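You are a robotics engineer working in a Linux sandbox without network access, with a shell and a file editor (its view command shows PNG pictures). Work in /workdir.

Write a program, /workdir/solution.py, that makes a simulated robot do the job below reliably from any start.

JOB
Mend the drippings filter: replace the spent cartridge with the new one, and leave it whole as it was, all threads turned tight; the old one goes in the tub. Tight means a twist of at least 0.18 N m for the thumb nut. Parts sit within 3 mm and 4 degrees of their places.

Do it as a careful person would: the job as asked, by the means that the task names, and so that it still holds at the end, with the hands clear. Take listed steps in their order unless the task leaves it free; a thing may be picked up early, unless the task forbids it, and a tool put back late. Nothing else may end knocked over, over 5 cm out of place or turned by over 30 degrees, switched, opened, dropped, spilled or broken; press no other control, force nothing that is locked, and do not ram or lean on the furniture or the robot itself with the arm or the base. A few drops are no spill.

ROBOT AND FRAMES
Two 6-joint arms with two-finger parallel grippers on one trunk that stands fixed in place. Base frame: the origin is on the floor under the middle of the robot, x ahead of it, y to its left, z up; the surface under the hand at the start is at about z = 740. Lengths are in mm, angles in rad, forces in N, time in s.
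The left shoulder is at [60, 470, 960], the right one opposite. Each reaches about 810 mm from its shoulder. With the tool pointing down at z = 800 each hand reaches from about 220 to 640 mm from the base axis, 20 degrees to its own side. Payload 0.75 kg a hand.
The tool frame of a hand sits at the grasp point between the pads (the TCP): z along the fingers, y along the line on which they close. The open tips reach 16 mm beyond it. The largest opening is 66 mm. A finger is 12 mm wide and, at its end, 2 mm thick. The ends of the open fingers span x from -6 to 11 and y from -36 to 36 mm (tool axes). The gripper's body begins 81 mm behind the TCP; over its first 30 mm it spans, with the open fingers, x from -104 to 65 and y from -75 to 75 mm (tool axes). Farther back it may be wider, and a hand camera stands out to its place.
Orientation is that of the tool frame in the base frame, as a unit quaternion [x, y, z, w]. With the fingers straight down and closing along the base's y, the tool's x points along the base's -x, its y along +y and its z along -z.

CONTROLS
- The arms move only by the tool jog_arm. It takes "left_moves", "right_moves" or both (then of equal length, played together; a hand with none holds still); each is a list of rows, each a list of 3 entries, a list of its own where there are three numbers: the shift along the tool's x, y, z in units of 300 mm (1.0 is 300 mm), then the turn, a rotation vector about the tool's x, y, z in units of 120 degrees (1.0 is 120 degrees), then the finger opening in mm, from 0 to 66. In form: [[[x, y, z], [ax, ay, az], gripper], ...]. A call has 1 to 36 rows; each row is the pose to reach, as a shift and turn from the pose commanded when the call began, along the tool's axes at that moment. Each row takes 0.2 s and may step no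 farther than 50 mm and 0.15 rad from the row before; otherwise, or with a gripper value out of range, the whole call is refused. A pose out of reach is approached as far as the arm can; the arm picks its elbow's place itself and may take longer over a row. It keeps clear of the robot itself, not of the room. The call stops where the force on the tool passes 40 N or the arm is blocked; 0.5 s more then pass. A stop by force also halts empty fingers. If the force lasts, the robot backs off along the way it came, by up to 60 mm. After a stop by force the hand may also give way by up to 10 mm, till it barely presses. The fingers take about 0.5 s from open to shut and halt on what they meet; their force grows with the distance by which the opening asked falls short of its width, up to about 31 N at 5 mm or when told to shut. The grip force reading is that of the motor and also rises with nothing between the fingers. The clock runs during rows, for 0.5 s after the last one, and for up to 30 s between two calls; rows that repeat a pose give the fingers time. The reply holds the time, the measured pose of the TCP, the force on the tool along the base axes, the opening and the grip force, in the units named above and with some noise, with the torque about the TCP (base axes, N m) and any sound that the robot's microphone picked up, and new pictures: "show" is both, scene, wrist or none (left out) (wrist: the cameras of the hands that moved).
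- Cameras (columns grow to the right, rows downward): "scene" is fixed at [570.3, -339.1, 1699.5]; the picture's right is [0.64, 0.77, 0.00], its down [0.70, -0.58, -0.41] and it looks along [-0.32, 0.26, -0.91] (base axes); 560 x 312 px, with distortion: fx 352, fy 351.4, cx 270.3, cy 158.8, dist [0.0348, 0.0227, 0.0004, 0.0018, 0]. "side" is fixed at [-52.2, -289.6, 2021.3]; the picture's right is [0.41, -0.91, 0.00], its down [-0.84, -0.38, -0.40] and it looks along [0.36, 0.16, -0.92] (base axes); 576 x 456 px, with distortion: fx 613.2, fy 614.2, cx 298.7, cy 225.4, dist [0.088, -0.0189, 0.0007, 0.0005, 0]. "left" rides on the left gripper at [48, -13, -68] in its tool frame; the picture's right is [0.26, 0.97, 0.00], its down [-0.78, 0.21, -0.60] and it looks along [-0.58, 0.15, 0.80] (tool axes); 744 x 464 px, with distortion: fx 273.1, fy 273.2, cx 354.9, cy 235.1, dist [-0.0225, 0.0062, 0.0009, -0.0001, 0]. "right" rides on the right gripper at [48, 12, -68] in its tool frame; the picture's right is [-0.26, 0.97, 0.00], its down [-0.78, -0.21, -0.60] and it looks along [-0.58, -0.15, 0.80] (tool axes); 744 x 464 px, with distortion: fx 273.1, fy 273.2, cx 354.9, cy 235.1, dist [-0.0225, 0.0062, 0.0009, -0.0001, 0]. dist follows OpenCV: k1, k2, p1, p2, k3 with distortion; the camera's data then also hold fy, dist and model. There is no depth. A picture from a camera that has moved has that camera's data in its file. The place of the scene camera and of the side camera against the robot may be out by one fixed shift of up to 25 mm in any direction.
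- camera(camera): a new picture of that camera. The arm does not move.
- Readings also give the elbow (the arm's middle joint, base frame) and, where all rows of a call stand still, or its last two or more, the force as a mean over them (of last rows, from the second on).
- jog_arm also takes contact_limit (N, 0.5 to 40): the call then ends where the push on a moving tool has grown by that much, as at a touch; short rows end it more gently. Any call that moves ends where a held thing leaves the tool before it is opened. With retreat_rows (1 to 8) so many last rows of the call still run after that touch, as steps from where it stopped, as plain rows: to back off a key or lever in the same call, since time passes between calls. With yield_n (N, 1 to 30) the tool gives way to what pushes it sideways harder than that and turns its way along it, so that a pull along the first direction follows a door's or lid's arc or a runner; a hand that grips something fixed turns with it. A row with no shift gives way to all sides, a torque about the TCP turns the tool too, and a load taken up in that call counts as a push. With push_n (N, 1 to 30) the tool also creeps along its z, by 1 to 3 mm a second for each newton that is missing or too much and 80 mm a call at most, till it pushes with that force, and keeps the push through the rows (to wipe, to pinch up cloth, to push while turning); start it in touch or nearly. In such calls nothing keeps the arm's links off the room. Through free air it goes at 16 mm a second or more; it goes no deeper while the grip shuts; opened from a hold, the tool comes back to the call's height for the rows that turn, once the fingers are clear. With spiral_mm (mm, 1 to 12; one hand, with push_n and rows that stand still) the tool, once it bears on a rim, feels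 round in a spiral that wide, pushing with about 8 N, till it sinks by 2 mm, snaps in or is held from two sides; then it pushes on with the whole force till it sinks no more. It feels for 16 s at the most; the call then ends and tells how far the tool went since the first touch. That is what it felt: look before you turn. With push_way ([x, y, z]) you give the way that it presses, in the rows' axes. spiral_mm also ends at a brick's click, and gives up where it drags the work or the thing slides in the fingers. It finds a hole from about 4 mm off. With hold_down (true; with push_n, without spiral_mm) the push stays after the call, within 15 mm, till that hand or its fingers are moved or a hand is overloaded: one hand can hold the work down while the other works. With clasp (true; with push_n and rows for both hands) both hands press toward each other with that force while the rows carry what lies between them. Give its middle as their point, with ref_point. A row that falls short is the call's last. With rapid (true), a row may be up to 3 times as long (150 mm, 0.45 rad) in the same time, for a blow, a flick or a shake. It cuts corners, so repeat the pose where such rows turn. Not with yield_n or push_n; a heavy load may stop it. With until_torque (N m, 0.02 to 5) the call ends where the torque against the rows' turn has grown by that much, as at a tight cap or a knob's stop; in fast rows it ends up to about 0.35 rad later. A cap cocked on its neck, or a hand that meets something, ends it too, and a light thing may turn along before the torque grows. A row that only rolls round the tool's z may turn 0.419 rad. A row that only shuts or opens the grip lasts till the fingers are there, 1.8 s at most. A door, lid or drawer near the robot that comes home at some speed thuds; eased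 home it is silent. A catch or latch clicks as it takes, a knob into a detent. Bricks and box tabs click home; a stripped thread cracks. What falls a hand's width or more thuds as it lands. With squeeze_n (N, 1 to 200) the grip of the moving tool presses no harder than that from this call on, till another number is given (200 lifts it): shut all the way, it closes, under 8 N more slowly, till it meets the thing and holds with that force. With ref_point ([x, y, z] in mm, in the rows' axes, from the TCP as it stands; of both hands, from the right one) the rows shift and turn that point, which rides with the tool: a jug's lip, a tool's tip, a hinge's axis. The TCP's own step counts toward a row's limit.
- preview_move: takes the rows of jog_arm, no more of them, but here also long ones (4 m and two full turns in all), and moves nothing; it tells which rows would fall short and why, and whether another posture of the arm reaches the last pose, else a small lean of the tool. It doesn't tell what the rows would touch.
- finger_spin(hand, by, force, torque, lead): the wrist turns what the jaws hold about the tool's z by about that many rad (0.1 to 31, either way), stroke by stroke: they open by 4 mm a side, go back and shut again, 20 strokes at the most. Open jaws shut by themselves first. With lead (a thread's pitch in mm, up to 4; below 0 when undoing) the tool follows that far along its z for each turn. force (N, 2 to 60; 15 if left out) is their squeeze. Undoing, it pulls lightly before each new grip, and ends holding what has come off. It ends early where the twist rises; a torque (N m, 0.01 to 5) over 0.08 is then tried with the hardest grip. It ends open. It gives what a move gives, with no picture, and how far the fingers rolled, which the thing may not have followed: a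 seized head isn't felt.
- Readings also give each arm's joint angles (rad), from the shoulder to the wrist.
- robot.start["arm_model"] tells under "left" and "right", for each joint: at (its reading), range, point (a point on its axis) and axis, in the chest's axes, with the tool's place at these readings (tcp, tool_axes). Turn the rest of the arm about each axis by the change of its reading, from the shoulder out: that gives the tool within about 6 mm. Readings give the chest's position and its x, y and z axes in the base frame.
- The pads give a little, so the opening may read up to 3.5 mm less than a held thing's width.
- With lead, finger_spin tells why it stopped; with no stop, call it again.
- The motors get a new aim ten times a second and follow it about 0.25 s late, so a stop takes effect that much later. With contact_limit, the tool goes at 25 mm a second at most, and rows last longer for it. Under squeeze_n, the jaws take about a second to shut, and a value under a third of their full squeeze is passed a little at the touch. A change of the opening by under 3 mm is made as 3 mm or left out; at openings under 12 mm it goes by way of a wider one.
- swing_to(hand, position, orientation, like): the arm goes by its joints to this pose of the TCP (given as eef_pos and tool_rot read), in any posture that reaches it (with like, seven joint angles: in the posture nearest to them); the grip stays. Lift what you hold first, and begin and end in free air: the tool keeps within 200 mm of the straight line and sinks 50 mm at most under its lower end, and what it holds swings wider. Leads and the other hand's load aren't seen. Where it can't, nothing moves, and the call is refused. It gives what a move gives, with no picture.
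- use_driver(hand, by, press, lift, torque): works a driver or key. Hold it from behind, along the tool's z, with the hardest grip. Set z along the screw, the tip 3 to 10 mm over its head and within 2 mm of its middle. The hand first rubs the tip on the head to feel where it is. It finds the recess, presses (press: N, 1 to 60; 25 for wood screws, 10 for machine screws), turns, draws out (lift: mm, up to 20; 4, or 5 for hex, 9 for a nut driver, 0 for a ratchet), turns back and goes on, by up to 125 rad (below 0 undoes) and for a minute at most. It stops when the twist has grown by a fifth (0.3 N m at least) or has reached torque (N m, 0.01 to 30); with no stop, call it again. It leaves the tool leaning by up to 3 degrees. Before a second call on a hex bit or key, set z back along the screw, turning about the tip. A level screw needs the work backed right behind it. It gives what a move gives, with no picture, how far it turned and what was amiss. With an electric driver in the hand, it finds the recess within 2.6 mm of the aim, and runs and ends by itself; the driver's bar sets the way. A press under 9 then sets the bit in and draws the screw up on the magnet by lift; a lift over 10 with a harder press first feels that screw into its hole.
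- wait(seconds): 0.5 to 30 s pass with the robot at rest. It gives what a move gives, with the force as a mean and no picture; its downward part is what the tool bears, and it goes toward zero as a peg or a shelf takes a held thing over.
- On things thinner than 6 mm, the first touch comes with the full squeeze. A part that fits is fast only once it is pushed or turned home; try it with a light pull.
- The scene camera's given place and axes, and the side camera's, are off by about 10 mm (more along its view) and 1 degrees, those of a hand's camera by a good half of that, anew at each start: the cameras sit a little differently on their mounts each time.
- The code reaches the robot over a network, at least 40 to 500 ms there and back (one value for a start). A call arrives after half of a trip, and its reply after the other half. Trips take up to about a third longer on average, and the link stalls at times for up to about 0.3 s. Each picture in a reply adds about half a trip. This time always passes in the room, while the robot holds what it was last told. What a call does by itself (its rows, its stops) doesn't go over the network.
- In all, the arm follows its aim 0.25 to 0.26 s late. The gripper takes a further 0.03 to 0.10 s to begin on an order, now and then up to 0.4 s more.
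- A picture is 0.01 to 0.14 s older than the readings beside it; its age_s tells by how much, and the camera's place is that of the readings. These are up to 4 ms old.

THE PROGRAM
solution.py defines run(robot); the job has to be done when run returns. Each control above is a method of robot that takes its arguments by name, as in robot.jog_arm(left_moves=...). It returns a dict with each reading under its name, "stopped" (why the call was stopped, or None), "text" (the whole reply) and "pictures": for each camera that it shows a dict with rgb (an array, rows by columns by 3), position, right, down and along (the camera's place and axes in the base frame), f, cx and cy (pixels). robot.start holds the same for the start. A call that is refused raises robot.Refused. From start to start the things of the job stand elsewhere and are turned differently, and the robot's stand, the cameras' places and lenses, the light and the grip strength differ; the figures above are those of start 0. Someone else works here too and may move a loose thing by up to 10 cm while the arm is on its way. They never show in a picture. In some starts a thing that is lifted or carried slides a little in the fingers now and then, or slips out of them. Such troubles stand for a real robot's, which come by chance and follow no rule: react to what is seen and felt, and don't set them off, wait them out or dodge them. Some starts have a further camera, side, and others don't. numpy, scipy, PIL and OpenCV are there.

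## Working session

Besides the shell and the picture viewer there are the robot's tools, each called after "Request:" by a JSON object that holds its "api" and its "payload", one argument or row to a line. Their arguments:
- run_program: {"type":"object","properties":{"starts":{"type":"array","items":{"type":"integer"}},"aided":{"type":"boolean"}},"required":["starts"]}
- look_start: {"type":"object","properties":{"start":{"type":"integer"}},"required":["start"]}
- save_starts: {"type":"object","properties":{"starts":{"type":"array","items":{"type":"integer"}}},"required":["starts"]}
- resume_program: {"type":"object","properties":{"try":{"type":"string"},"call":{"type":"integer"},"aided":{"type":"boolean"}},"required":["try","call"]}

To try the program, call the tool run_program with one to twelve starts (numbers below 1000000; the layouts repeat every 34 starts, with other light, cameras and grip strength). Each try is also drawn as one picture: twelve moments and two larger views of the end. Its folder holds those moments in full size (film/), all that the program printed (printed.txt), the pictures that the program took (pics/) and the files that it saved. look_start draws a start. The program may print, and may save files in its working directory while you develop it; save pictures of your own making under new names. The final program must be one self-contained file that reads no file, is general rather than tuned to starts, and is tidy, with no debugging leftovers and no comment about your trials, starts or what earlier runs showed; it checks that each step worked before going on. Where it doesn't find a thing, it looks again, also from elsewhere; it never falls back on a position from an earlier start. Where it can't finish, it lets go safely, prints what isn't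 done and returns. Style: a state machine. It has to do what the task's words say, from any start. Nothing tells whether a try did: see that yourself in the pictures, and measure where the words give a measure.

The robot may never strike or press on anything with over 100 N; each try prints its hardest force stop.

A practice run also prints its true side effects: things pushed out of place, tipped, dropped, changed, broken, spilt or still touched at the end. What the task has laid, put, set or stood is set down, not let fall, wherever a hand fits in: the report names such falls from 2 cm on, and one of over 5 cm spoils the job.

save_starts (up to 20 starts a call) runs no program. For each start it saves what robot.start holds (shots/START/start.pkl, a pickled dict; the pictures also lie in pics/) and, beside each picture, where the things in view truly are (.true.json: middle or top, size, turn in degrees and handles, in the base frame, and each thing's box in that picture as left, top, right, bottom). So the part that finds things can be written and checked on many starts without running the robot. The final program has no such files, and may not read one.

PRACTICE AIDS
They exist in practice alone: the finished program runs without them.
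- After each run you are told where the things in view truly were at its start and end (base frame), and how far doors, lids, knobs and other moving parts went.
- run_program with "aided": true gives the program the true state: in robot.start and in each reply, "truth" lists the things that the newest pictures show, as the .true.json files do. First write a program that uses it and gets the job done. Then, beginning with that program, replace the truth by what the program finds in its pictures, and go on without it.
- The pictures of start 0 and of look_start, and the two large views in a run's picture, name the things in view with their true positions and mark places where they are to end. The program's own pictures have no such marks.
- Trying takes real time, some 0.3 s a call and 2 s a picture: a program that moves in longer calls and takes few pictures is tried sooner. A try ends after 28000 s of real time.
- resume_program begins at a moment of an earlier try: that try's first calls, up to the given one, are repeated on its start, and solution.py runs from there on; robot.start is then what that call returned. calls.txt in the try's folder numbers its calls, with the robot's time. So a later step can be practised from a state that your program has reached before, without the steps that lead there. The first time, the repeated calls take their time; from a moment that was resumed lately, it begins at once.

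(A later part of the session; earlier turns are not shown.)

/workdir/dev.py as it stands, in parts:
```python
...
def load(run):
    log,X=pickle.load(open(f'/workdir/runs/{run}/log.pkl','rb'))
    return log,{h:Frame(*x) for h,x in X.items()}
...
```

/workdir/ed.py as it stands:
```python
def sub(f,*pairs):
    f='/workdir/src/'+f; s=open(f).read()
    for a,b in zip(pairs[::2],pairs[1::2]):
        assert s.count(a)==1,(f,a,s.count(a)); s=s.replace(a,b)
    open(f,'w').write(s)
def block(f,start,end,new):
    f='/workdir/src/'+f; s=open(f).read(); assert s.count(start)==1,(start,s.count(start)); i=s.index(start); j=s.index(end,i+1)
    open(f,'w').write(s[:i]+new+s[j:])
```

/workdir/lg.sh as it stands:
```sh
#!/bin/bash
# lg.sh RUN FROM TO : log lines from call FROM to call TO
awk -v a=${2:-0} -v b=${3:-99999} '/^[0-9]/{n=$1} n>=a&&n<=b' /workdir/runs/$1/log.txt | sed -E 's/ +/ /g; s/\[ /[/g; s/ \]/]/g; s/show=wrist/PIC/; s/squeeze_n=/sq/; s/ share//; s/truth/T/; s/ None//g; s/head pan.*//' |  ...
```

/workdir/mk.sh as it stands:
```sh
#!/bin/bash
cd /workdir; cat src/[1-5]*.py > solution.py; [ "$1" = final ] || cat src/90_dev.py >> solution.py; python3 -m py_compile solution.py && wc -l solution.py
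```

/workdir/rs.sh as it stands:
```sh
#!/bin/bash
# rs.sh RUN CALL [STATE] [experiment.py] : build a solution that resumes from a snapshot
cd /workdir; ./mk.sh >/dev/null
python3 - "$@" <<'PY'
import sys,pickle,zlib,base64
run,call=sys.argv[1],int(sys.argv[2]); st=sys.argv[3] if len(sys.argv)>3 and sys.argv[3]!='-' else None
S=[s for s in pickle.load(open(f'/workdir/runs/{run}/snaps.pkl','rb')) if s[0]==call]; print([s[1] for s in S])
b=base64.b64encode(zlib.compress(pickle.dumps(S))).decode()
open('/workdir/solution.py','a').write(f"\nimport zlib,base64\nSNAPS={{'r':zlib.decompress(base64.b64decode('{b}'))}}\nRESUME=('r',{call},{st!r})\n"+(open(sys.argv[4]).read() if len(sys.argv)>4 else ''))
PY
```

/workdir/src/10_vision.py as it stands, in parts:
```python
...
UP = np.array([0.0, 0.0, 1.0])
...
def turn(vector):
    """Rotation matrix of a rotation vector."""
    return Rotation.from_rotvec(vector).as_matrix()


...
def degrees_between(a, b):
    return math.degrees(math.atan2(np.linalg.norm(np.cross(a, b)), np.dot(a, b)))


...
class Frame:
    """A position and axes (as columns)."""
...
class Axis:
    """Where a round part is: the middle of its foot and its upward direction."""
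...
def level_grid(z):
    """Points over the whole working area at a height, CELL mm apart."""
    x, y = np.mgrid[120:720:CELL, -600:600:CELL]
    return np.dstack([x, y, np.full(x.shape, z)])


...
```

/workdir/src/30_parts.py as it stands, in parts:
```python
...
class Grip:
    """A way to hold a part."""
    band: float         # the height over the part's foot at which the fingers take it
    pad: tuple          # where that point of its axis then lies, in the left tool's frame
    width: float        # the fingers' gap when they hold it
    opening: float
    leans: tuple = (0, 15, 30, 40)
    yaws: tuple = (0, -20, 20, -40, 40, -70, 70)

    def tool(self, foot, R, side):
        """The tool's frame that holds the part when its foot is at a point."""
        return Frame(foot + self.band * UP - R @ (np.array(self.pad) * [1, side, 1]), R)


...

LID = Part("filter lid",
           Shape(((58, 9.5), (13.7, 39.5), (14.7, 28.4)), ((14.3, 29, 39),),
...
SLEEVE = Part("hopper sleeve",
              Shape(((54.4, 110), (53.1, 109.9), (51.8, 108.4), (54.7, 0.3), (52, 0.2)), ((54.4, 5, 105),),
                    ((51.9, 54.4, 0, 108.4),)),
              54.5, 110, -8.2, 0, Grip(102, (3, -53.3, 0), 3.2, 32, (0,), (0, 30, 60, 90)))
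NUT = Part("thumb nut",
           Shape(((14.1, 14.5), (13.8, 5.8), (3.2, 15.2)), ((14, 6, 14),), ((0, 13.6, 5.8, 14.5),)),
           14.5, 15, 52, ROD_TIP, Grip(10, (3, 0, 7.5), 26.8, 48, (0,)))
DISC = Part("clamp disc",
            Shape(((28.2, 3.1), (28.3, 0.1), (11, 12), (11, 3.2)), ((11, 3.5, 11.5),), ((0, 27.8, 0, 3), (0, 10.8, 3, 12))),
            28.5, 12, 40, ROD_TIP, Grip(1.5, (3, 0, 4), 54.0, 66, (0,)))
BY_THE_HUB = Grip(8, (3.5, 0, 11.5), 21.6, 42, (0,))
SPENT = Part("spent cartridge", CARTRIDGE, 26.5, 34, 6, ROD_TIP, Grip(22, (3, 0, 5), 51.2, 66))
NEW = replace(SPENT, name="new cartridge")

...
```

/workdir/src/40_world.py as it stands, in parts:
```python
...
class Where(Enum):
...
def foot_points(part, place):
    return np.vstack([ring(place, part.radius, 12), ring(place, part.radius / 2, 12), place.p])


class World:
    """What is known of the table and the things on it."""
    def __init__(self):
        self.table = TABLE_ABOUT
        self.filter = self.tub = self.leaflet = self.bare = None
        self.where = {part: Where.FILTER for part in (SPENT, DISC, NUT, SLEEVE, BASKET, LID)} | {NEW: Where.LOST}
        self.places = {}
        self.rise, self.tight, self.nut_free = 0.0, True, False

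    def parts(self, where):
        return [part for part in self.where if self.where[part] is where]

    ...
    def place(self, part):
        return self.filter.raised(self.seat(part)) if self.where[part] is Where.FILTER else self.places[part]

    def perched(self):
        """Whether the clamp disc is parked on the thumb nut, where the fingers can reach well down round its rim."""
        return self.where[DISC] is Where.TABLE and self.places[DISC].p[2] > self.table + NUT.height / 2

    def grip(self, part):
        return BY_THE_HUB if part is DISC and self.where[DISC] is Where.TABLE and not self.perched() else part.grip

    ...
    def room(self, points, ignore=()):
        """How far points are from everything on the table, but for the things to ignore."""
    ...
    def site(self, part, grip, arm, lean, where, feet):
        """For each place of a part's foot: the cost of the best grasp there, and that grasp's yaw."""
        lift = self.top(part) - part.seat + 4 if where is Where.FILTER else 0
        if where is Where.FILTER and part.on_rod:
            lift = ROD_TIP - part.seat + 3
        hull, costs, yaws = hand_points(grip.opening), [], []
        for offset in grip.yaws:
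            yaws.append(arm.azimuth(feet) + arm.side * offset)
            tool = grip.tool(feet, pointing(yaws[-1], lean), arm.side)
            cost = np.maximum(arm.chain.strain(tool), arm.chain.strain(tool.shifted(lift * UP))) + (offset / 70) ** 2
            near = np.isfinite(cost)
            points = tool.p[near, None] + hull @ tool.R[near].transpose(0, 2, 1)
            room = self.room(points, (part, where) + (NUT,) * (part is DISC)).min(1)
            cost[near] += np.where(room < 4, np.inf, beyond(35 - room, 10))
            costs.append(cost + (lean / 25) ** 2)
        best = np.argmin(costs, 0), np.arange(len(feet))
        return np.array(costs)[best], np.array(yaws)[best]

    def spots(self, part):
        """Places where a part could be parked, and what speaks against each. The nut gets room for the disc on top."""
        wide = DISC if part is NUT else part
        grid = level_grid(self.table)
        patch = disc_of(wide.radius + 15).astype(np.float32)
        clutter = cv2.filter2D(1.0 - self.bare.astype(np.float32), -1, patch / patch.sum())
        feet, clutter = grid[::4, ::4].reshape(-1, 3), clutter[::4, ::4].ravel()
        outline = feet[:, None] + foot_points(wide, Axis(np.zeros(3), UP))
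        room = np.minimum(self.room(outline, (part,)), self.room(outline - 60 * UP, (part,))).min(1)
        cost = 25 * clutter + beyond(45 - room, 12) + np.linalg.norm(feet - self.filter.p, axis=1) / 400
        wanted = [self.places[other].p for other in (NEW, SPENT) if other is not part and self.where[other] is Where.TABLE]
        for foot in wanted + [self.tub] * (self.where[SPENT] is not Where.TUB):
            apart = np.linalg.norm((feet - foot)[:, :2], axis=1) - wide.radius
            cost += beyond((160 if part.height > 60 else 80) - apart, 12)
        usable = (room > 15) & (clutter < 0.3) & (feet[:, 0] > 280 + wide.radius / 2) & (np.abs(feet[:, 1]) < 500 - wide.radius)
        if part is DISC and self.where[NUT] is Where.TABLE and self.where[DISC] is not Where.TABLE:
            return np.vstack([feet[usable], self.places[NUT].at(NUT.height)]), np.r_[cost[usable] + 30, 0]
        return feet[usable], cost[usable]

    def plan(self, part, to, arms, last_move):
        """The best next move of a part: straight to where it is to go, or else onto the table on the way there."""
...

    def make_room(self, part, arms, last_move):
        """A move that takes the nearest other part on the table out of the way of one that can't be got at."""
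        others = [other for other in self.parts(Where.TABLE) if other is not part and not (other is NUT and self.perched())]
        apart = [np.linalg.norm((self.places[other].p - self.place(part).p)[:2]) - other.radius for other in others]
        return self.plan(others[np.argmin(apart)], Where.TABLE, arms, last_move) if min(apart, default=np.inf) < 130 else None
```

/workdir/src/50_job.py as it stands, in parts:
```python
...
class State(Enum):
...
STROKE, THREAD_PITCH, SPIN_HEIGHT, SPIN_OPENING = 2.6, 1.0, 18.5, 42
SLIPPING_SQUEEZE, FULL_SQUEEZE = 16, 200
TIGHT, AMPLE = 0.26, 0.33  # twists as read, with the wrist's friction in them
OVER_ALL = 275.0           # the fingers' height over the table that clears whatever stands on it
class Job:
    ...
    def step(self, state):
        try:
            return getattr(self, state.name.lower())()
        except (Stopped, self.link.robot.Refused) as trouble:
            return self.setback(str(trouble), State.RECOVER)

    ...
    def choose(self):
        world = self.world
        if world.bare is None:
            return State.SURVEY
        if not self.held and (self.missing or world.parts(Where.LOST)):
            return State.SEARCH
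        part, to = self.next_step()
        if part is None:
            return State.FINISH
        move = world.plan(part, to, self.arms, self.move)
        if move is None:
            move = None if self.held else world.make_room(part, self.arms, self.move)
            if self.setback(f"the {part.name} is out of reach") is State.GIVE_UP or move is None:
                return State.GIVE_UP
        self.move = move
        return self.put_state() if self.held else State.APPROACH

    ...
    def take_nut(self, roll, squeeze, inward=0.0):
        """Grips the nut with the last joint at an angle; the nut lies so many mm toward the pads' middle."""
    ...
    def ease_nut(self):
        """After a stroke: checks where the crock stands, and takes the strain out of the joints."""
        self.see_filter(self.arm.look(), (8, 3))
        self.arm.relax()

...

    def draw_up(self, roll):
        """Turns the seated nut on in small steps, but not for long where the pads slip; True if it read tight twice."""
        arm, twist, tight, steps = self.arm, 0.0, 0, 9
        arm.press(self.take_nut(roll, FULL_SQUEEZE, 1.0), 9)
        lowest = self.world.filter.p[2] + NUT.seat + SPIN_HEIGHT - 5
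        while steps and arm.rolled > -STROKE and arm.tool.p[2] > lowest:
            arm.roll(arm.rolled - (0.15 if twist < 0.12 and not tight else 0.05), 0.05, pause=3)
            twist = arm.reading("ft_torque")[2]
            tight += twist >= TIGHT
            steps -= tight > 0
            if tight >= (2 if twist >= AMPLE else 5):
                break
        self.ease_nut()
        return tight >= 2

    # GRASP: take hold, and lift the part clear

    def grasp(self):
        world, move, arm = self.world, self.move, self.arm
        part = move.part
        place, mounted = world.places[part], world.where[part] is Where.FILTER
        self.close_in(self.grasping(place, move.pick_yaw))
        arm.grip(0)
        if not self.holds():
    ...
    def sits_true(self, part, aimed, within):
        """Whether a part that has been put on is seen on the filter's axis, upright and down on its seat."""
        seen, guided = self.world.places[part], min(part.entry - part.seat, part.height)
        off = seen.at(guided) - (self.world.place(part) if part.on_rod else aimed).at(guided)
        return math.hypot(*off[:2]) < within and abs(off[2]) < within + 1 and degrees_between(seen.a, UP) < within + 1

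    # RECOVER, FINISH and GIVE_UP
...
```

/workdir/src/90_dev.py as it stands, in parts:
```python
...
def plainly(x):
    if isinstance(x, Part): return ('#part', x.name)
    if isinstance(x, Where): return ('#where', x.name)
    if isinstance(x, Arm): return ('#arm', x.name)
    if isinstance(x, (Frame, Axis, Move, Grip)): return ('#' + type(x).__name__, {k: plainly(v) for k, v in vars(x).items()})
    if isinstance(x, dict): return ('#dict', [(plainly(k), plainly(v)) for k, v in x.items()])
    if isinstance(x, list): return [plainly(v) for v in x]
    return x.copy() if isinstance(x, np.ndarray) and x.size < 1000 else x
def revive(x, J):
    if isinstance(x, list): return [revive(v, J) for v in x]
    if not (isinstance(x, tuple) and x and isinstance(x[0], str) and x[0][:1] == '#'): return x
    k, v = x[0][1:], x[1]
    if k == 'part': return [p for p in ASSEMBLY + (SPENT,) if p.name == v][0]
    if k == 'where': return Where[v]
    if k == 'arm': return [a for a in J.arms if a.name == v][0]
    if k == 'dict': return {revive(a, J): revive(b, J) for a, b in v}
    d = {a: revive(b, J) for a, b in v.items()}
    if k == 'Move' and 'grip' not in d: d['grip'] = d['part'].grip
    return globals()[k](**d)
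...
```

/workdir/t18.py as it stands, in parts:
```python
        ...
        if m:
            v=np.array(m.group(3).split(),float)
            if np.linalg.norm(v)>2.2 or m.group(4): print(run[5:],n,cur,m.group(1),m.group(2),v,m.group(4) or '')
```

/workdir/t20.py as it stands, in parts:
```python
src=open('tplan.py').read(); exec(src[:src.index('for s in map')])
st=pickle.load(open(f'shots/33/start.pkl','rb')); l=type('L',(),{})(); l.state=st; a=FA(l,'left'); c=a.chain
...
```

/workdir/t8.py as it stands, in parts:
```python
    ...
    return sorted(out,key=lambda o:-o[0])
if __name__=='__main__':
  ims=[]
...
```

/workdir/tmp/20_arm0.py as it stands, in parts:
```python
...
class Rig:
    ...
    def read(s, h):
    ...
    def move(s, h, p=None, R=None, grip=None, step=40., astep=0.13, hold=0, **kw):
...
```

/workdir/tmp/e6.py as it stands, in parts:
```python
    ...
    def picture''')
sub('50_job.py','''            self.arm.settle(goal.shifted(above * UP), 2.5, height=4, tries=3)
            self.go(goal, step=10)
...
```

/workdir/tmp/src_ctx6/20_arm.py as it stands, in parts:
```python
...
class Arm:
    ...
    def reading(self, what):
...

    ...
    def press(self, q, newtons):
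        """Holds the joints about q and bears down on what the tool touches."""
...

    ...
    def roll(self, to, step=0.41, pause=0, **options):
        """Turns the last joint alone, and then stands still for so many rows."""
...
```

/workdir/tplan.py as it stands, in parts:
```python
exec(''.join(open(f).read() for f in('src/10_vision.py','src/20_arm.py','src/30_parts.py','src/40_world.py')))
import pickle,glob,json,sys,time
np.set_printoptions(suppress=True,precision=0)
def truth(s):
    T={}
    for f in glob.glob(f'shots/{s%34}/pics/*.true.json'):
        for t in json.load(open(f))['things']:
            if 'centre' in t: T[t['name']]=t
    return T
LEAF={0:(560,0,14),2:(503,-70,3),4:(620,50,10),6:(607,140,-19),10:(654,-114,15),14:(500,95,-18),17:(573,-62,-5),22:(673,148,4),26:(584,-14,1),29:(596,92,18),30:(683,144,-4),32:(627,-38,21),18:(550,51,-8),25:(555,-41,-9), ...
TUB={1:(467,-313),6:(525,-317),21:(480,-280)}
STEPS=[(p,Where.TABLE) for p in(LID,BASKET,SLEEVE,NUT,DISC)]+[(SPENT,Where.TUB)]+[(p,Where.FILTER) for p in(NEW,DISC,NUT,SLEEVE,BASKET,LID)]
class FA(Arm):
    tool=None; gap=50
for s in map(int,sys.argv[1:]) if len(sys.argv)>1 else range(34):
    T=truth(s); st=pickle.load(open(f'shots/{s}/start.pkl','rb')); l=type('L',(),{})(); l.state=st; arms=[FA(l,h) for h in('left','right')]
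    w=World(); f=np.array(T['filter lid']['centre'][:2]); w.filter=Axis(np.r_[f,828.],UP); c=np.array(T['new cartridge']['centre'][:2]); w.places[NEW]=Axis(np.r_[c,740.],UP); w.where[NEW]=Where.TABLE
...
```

```bash
cd /workdir; sed -i 's/v=np.array(m.group(3).split(),float)/v=np.array(m.group(3).split(),float)-[0,0,2.5]/; s/np.linalg.norm(v)>2.2/np.linalg.norm(v)>3.3/' t18.py
cat > tmc.py <<'E'
import sys,os
src=os.environ.get('SRC','src')
exec(''.join(open(f'{src}/{f}').read() for f in('10_vision.py','20_arm.py','30_parts.py','40_world.py')))
import pickle,glob,json,time,copy
from multiprocessing import Pool
T0=open('tplan.py').read(); exec(T0[T0.index('def truth'):T0.index('for s in map')])
def setup(s):
    T=truth(s); st=pickle.load(open(f'shots/{s}/start.pkl','rb')); l=type('L',(),{})(); l.state=st; arms=[FA(l,h) for h in('left','right')]
    w=World(); f=np.array(T['filter lid']['centre'][:2]); w.filter=Axis(np.r_[f,828.],UP); c=np.array(T['new cartridge']['centre'][:2]); w.places[NEW]=Axis(np.r_[c,740.],UP); w.where[NEW]=Where.TABLE
    w.tub=np.r_[T['tub']['centre'][:2] if 'tub' in T else TUB[s],744.]; x,y,yaw=LEAF.get(s,(max(f[0]+130,c[0]+75,520),0,0)); w.leaflet=Frame(np.array([x,y,740.]),turn(UP*math.radians(yaw)))
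    g=level_grid(740); w.bare=((g[...,0]>235)&(g[...,1]<520)).astype(np.uint8); return w,arms
def do(w,arms,part,to,last,log):
    for k in range(7):
        m=w.plan(part,to,arms,last)
        if not m:
            m=w.make_room(part,to,arms,last) if 'to' in w.make_room.__code__.co_varnames[:3] else w.make_room(part,arms,last); log.append('room')
        if not m: return None
        last=m; w.where[m.part]=m.to; w.places[m.part]=Axis(m.foot,UP)
        if m.part in(NUT,DISC) and m.lean: log.append('lean')
        if m.part is part and m.to is to: return m
    return None
def clone(w):
    v=copy.copy(w); v.where=dict(w.where); v.places=dict(w.places); return v
def one(s):
    rng=np.random.default_rng(s); w,arms=setup(s); last=None; out=[]; t=time.time()
    for i,(part,to) in enumerate(STEPS):
        if w.where[part] is Where.TABLE:
            for n in range(int(os.environ.get('N',4))):
                v=clone(w)
                for _ in range(100):
                    a=rng.uniform(0,7); p=np.r_[w.places[part].p[:2]+rng.uniform(40,100)*np.array([math.cos(a),math.sin(a)]),740]
                    o=foot_points(part,Axis(p,UP))
                    if min(w.room(o,(part,)).min(),w.room(o-60*UP,(part,)).min())>12 and p[0]>235+part.radius: break
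                else: continue
                v.places[part]=Axis(p,UP); log=[]; m=do(v,arms,part,to,last,log)
                out.append((s,part.name,bool(m),tuple(log),tuple(p[:2].round()),tuple(w.filter.p[:2])))
        last=do(w,arms,part,to,last,[])
        if not last: out.append((s,'BASE '+part.name,False,(),(),())); break
    return out
if __name__=='__main__':
    t=time.time()
    with Pool(os.cpu_count()) as P: R=sum(P.map(one,range(34)),[])
    for n in sorted({r[1] for r in R}):
        X=[r for r in R if r[1]==n]; print(n,len(X),'fail',sum(not r[2] for r in X),'room',sum('room' in r[3] for r in X),'lean',sum('lean' in r[3] for r in X))
    print(' '.join('%d:%s(%d,%d)'%(r[0],r[1].split()[1][:3],*r[4]) if r[4] else str(r[:2]) for r in R if not r[2])[:1500]); print(time.time()-t)
E
nproc; OMP_NUM_THREADS=1 OPENBLAS_NUM_THREADS=1 timeout 560 python3 tmc.py
```

```text
2
clamp disc 136 fail 21 room 33 lean 0
filter lid 136 fail 0 room 0 lean 0
hopper sleeve 136 fail 1 room 1 lean 0
new cartridge 136 fail 1 room 1 lean 0
strainer basket 136 fail 0 room 0 lean 0
thumb nut 136 fail 20 room 25 lean 0
0:dis(686,439) 0:dis(692,519) 0:dis(665,524) 0:nut(675,472) 1:nut(410,327) 1:nut(401,321) 2:nut(439,411) 3:nut(417,303) 4:dis(396,-410) 4:nut(375,-462) 5:dis(408,-109) 5:dis(470,-42) 5:nut(391,-101) 5:nut(398,-98) 7:dis(404,428) 7:nut(420,438) 10:dis(637,331) 10:dis(669,315) 11:dis(662,492) 11:nut(666,445) 11:nut(503,434) 12:dis(406,471) 12:nut(421,471) 13:dis(321,163) 13:nut(338,158) 16:nut(419,477) 16:nut(426,410) 18:dis(311,22) 19:nut(352,-145) 20:dis(399,448) 20:nut(412,425) 23:dis(604,295) 23:dis(556,280) 23:nut(663,370) 23:nut(555,279) 24:sle(715,-427) 25:dis(313,178) 28:dis(670,417) 28:dis(657,477) 28:dis(653,474) 28:nut(673,465) 29:dis(390,387) 31:car(531,66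)
284.95651745796204
```

```bash
cd /workdir; cat > /tmp/e2.py <<'E'
from ed import *
sub('30_parts.py',
'''    leans: tuple = (0, 15, 30, 40)
    yaws: tuple = (0, -20, 20, -40, 40, -70, 70)
''','''    leans: tuple = (0, 15, 30, 40)
    easy_lean: float = 25
    yaws: tuple = (0, -15, 15, -30, 30, -45, 45, -60, 60, -80, 80, -105, 105)
''',
'3.2, 32, (0,), (0, 30, 60, 90))','3.2, 32, (0,), yaws=(-30, 0, 20, 40, 60, 90, 120))',
'26.8, 48, (0,))','26.8, 48, (0, 15, 30), 4)',
'21.6, 42, (0,))','21.6, 42, (0, 12, 25), 3)')
sub('40_world.py','costs.append(cost + (lean / 25) ** 2)','costs.append(cost + (lean / grip.easy_lean) ** 2)',
'''        wanted = [self.places[other].p for other in (NEW, SPENT) if other is not part and self.where[other] is Where.TABLE]
''','''        wanted = [self.places[other].p for other in self.parts(Where.TABLE) if other is not part and other in self.wanted]
''',
'''        self.places = {}
''','''        self.places = {}
        self.wanted = {NEW, SPENT}  # the parts round which the hand needs room
''')
s=open('src/40_world.py').read(); i=s.index('    def make_room(')
s=s[:i]+'''    def make_room(self, part, to, arms, last_move):
        """A move that takes another part out of the way of one that can't be got at: one that helps, or the nearest."""
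        def hindrance(other):
            self.where[other] = Where.HAND
            helps = self.plan(part, to, arms, last_move) is not None
            self.where[other] = Where.TABLE
            return 1000 * helps - apart[other]

        self.wanted.add(part)
        apart = {other: np.linalg.norm((self.places[other].p - self.place(part).p)[:2]) - other.radius
                 for other in self.parts(Where.TABLE) if other is not part and not (other is NUT and self.perched())}
        near = sorted((other for other in apart if apart[other] < 130), key=hindrance, reverse=True)
        return next(filter(None, (self.plan(other, Where.TABLE, arms, last_move) for other in near)), None)
'''
open('src/40_world.py','w').write(s)
sub('50_job.py','world.make_room(part, self.arms, self.move)','world.make_room(part, to, self.arms, self.move)',
'TIGHT, AMPLE = 0.26, 0.33  # twists','TIGHT, AMPLE = 0.26, 0.31  # twists')
block('50_job.py','    def draw_up(self, roll):','    # GRASP: take hold','''    def draw_up(self, roll):
        """Turns the seated nut on in small steps, but not for long where the pads slip; True if it came tight."""
        arm, twists, twist, most, steps = self.arm, [0.0, 0.0], 0.0, 0.0, 14
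        arm.press(self.take_nut(roll, FULL_SQUEEZE, 1.0), 9)
        lowest = self.world.filter.p[2] + NUT.seat + SPIN_HEIGHT - 5
        while steps and most < AMPLE and arm.rolled > -STROKE and arm.tool.p[2] > lowest:
            arm.roll(arm.rolled - (0.15 if twist < 0.13 and twists[-1] < 0.17 else 0.05), 0.05, pause=3)
            twists.append(arm.reading("ft_torque")[2])
            twist = np.mean(twists[-3:])
            most = max(most, twist)
            steps -= most > 0.2
        self.ease_nut()
        return most >= TIGHT

''')
sub('90_dev.py',"    if isinstance(x, list): return [plainly(v) for v in x]\n","    if isinstance(x, list): return [plainly(v) for v in x]\n    if isinstance(x, set): return ('#set', [plainly(v) for v in x])\n",
"    if k == 'where': return Where[v]\n","    if k == 'where': return Where[v]\n    if k == 'set': return {revive(a, J) for a in v}\n")
s=open('tmc.py').read().replace("v.places=dict(w.places); return v","v.places=dict(w.places); v.wanted=set(getattr(w,'wanted',())); return v").replace("if w.where[part] is Where.TABLE:","if w.where[part] is Where.TABLE and (part in(NUT,DISC) or os.environ.get('ALL')):")
open('tmc.py','w').write(s)
E
python3 /tmp/e2.py; ./mk.sh;  OMP_NUM_THREADS=1 OPENBLAS_NUM_THREADS=1 timeout 575 python3 tmc.py
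```

```text
1881 solution.py
clamp disc 136 fail 0 room 2 lean 24
thumb nut 136 fail 0 room 2 lean 17

263.0990574359894
```

```bash
cd /workdir; cat > x3.py <<'E'
def EXPERIMENT(J, g):
    s = State.CHOOSE
    while s is not State.DONE and not (s is State.APPROACH and J.move.part is SLEEVE): s = J.step(s)
E
./rs.sh 031_start19 280 CHOOSE x3.py
```

```text
['CHOOSE', 'APPROACH']
```

Request:
{"api": "resume_program", "payload": {
  "try": "031_start19",
  "call": 280,
  "aided": true
}}

```text
start 19: the program ran to its end; ended at 630 s after 107 calls; force stops 0; side effects: none; picture: runs/032_start19/film.png
truly, at the start (base frame, mm): drippings crock middle [329.0, -36.0, 816.0], turned -107.0 degrees; new cartridge middle [433.0, -167.0, 757.0], turned 129.0 degrees; hopper sleeve middle [329.0, -36.0, 875.0], turned -107.0 degrees; strainer basket middle [329.0, -36.0, 918.0], turned -107.0 degrees; filter lid middle [329.0, -36.0, 945.0], turned -107.0 degrees; scrap top [467.0, -306.0, 744.0], turned -106.0 degrees; tub middle [467.0, -306.0, 760.0], turned -106.0 degrees
truly, at the end (base frame, mm): drippings crock middle [329.0, -36.0, 816.0], turned -107.0 degrees; red seal disc middle [329.0, -36.0, 831.0], turned -106.0 degrees; new cartridge middle [328.0, -36.0, 851.0], turned 108.0 degrees; clamp disc middle [329.0, -36.0, 874.0], turned -106.0 degrees; hopper sleeve middle [642.0, -413.0, 795.0], turned 171.0 degrees; strainer basket middle [310.0, -214.0, 754.0], turned -140.0 degrees; filter lid middle [320.0, -425.0, 759.0], turned -155.0 degrees; thumb nut middle [329.0, -36.0, 887.0], turned -119.0 degrees; spent cartridge middle [465.0, -305.0, 761.0], turned -142.0 degrees; scrap top [468.0, -306.0, 744.0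], turned -106.0 degrees; tub middle [468.0, -306.0, 760.0], turned -106.0 degrees; drippings filter leaflet middle [662.0, 50.0, 873.0], turned -74.0 degrees; kit label middle [397.0, 650.0, 815.0], turned -90.0 degrees
```

```bash
cd /workdir; ./lg.sh 032_start19 0 20 130 | grep -E "^==|T thumb|fit see_held|sq" | head -14; python3 tight.py runs/032_start19 | cut -c1-250; python3 - <<'E'
import pickle
S=pickle.load(open(f'/workdir/runs/029_start33/snaps.pkl','rb')); print([(s[0],s[1][:4]) for s in S if 230<s[0]<335])
E
cat > x3.py <<'E'
def EXPERIMENT(J, g):
    object.__setattr__(NUT.grip, 'leans', (30,)); object.__setattr__(BY_THE_HUB, 'leans', (25,))
    s = State.CHOOSE
    while s not in (State.DONE, State.TIGHTEN): s = J.step(s)
E
./rs.sh 029_start33 259 CHOOSE x3.py
```

```text
== CHOOSE rise 6.2
== APPROACH thumb nut right 15 w27 yaw 106 58 FILTER [329. -35. 880.] rise 6.2
 T thumb nut [427.0, -96.0, 747.0] 30.0 0
== GRASP thumb nut rise 6.2
6 r 2 sq200 t 462.6 [430.9 -92.9 760.2] [-4.1 14.] F [-9 -7 4] Tz 0.05 roll -1.35 gap 26.6 
 T thumb nut [428.0, -93.0, 774.0] 30.0 0
 fit see_held 0.69/103 [431.5 -91.7 768.9] [-0.4 0.5] moved [1.3 0.4 2.7] 
== MOUNT thumb nut rise 6.2
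 T thumb nut [329.0, -35.0, 917.0] -18.0 1
 fit see_held 0.68/104 [330.1 -35.1 909.8] [0.2 0.1] moved [0.2 0.1 2.3] 
 T thumb nut [329.0, -36.0, 902.0] -18.0 1
 fit see_held 0.68/104 [329.4 -36. 895.3] [0.1 0.1] moved [-0.1 -0.1 2.6] 
== RELEASE thumb nut rise 6.2
16 r 2 sq200 t 477.4 [330.7 -34.7 904.4] [8. 13.1] F [3 5 0] Tz 0.01 roll -0.03 gap 47.6 
032_start19 grip 33 Fz 12 (151|329,-36,-106) (151|329,-36,-106) STOP (23|329,-36,-106) 13 17 22 19 18 18 28 28 30 32 39 (-11|329,-36,-107) (-12|329,-36,-107)
[(231, 'RELE'), (235, 'CHOO'), (235, 'APPR'), (239, 'GRAS'), (244, 'MOUN'), (255, 'RELE'), (259, 'CHOO'), (259, 'APPR'), (264, 'GRAS'), (269, 'MOUN'), (291, 'RELE'), (295, 'CHOO'), (295, 'APPR'), (299, 'GRAS'), (304, 'MOUN'), (324, 'RELE'), (328, 'CHOO'), (328, 'APPR'), (332, 'TIGH')]
['CHOOSE', 'APPROACH']
```

Request:
{"api": "resume_program", "payload": {
  "try": "029_start33",
  "call": 259,
  "aided": true
}}

```text
start 33: the program ran to its end; ended at 664 s after 135 calls; force stops 0; side effects: none; picture: runs/033_start33/film.png
truly, at the start (base frame, mm): drippings crock middle [414.0, 9.0, 816.0], turned -90.0 degrees; new cartridge middle [487.0, -218.0, 757.0], turned -110.0 degrees; hopper sleeve middle [414.0, 9.0, 875.0], turned -90.0 degrees; strainer basket middle [414.0, 9.0, 918.0], turned -90.0 degrees; filter lid middle [414.0, 9.0, 945.0], turned -90.0 degrees; scrap top [397.0, -335.0, 744.0], turned -93.0 degrees; kit label middle [347.0, 600.0, 815.0], turned -90.0 degrees; label feeder middle [373.0, 600.0, 777.0], turned -90.0 degrees; green box right inner wall middle [304.0, 758.0, 741.0], turned to 0.0 degrees (shut 90.0, open 0.0); green box right wall top middle [304.0, 793.0, 741.0], turned to 0.0 degrees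 (shut 90.0, open 0.0); green box right back ear middle [402.0, 835.0, 741.0], turned to 0.0 degrees (shut 90.0, open 0.0); green box right outer wall middle [304.0, 829.0, 741.0], turned to 0.0 degrees (shut 90.0, open 0.0); green box right lid wing middle [502.0, 849.0, 741.0], turned to 0.0 degrees (shut 90.0, open 0.0); green box right front ear middle [206.0, 835.0, 741.0], turned to -0.0 degrees (shut 90.0, open 0.0); tub middle [397.0, -335.0, 760.0], turned -93.0 degrees; green box back wall middle [403.0, 970.0, 741.0], turned to -0.0 degrees (shut 90.0, open 0.0)
truly, at the end (base frame, mm): drippings crock middle [413.0, 9.0, 816.0], turned -91.0 degrees; red seal disc middle [413.0, 9.0, 831.0], turned -91.0 degrees; new cartridge middle [413.0, 10.0, 851.0], turned -108.0 degrees; clamp disc middle [413.0, 9.0, 874.0], turned -5.0 degrees; hopper sleeve middle [316.0, 186.0, 795.0], turned -146.0 degrees; strainer basket middle [591.0, 276.0, 754.0], turned -56.0 degrees; filter lid middle [478.0, 165.0, 759.0], turned -74.0 degrees; thumb nut middle [413.0, 9.0, 893.0], turned 174.0 degrees; spent cartridge middle [396.0, -334.0, 761.0], turned -56.0 degrees; scrap top [398.0, -334.0, 744.0], turned -93.0 degrees; drippings filter leaflet middle [706.0, -80.0, 873.0], turned -100.0 degrees; tub middle [398.0, -334.0, 760.0], turned -93.0 degrees
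truly, parts that move: green box right inner wall turns from 90 (shut) to 0 (open) degrees: 0 at the start, 0 to 0 on the way, 0 at the end; green box right wall top turns from 90 (shut) to 0 (open) degrees: 0 at the start, 0 to 0 on the way, 0 at the end; green box right back ear turns from 90 (shut) to 0 (open) degrees: 0 at the start, 0 to 0 on the way, 0 at the end; green box right outer wall turns from 90 (shut) to 0 (open) degrees: 0 at the start, 0 to 0 on the way, 0 at the end; green box right lid wing turns from 90 (shut) to 0 (open) degrees: 0 at the start, 0 to 0 on the way, 0 at the end; green box right front ear turns from 90 (shut) to 0 (open) degrees: -0 at the start, -0 to -0 on the way, -0 at the end; green box back wall turns from 90 (shut) to 0 (open) degrees: -0 at the start, -0 to -0 on the way, -0 at the end
setback at call 25 RELEASE the clamp disc doesn't sit true
setback at call 89 RELEASE the thumb nut doesn't sit true
```

```bash
cd /workdir; ./lg.sh 033_start33 4 26 130 | grep -E "^==|T clamp|fit see |fit see_held|sq|^1[89]|^2[0-2]" | head -30; echo; ./lg.sh 033_start33 66 89 130 | grep -E "^==|T thumb|fit see |fit see_held|sq|^8[2-6]"
```

```text
 fit see 0.53/247 [361.9 391.7 740.9] [-0.1 -0.3] moved [0. 0. -0.1] 
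== GRASP clamp disc rise 6.2
10 l 2 sq200 t 474.8 [362.9 391.7 763.1] [-1.6 -24.3] F [-2 0 11] Tz -0.12 roll -2.36 gap 21.5 
 T clamp disc [365.0, 391.0, 771.0] -49.0 0
 fit see_held 0.63/207 [362.8 391.3 766.] [-0.3 -0.2] moved [1.3 -0.4 2.7] 
== MOUNT clamp disc rise 6.2
 T clamp disc [412.0, 9.0, 914.0] -8.0 1
 fit see_held 0.68/207 [408. 11. 907.7] [0.2 0.5] moved [0. 0. 2.4] 
 T clamp disc [413.0, 10.0, 901.0] -8.0 0
 fit see_held 0.67/207 [409.2 11.2 893.9] [0.2 -0.4] moved [-0. -0. 2.5] 
18 l 1 t 489.7 [408.9 10. 909.3] [14.1 -19.] F [-4 6 2] Tz 0.0 roll -0.03 gap 21.5 
19 l 3 t 491.0 [410.3 10. 898.9] [14.1 -19.1] F [0 -2 6] Tz 0.02 roll -0.04 gap 21.5 
20 l 3 t 492.4 [410.2 9.9 890.8] [14.4 -19.1] F [1 0 12] Tz 0.03 roll -0.03 gap 21.5 
21 l 3 t 493.7 [411. 9.1 890.7] [15. -19.9] F [1 0 18] Tz 0.03 roll -0.03 gap 21.5 
== RELEASE clamp disc rise 6.2
22 l 1 t 494.6 [410.2 9.9 889.1] [14.8 -19.7] F [-6 8 0] Tz 0.02 roll -0.03 gap 21.5 
23 l 2 sq200 t 495.9 [411.1 9. 890.3] [15. -20.] F [-1 0 -2] Tz -0.02 roll -0.03 gap 42.3 
 T clamp disc [414.0, 9.0, 874.0] -10.0 0
 fit see 0.53/185 [409.3 10.6 867.2] [0.5 -0.4] moved [2.6 -1.3 -0.9] 
== SETBACK the clamp disc doesn't sit true
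== CHOOSE rise 6.2
== APPROACH clamp disc left 0 w54 yaw -53 -22 TABLE [411. 326. 755.] rise 6.2

== RELEASE clamp disc rise 6.2
68 l 2 sq200 t 564.6 [412.3 6.8 877.8] [-0.5 -0.4] F [-14 18 -3] Tz 0.01 roll -0.03 gap 66.1 
 fit see 0.51/214 [409.9 10.7 867.8] [-0.2 0.3] moved [0.3 -0.5 -0.3] 
== CHOOSE rise 6.2
== APPROACH thumb nut left 30 w27 yaw -102 -53 FILTER [410. 11. 880.] rise 6.2
 fit see 0.72/109 [412.8 325.9 740.9] [-0.1 -1.] moved [2.1 -0. 0.7] 
 fit see 0.67/125 [412.8 325.8 741.1] [-0.2 -0.5] moved [-0. -0.1 0.2] 
== GRASP thumb nut rise 6.2
76 l 2 sq200 t 580.5 [413.8 327.6 760.3] [-5.9 -27.6] F [-12 3 10] Tz 0.1 roll -2.28 gap 26.7 
 T thumb nut [415.0, 324.0, 772.0] 125.0 0
 fit see_held 0.83/84 [412.5 323.7 765.5] [-0.1 0.1] moved [0.7 -1. 2.7] 
== MOUNT thumb nut rise 6.2
 T thumb nut [413.0, 13.0, 915.0] 175.0 1
 fit see_held 0.70/84 [409.4 14.6 907.] [0.7 -0.4] moved [-0.2 0.5 2.7] 
82 l 1 t 592.1 [408.5 12.9 913.2] [16. -22.9] F [0 -1 -1] Tz 0.01 roll -0.07 gap 26.7 
83 l 1 PIC t 593.0 [408.8 12.7 913.3] [15.9 -23.1] F [1 -3 0] Tz -0.04 roll -0.07 gap 26.7 
 T thumb nut [414.0, 10.0, 903.0] 174.0 1
 fit see_held 0.69/84 [410.4 10.7 894.3] [-0.2 0.1] moved [0.3 -0.3 2.3] 
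84 l 1 t 594.6 [409.5 12.4 908.7] [16. -23.1] F [-3 3 4] Tz -0.02 roll -0.07 gap 26.7 
85 l 3 t 595.9 [409.7 11. 904.3] [16.2 -23.2] F [0 1 16] Tz -0.05 roll -0.06 gap 26.7 
== RELEASE thumb nut rise 6.2
86 l 1 t 596.8 [409.6 10.9 904.5] [16.2 -23.2] F [-2 3 2] Tz -0.05 roll -0.05 gap 26.7 
87 l 2 sq200 t 598.1 [409.6 10.8 904.7] [16. -23.4] F [-3 2 -1] Tz 0.04 roll -0.06 gap 47.8 
 T thumb nut [413.0, 9.0, 893.0] 174.0 0
 fit see 0.70/109 [408.4 10.9 884.8] [0.6 -0.8] moved [2. -1.2 -1.4] 
== SETBACK the thumb nut doesn't sit true
== CHOOSE rise 4.8
== APPROACH thumb nut left 30 w27 yaw -53 -54 TABLE [296. -136. 740.] rise 4.8
```

```bash
cd /workdir; python3 - <<'E'
from ed import *
sub('50_job.py','''        return math.hypot(*off[:2]) < within and abs(off[2]) < within + 1 and degrees_between(seen.a, UP) < within + 1
''','''        centred = math.hypot(*off[:2]) < (2 * within if part.on_rod else within)
        return centred and abs(off[2]) < within + 1 and degrees_between(seen.a, UP) < within + 1
''')
E
./mk.sh
```

```text
1882 solution.py
```

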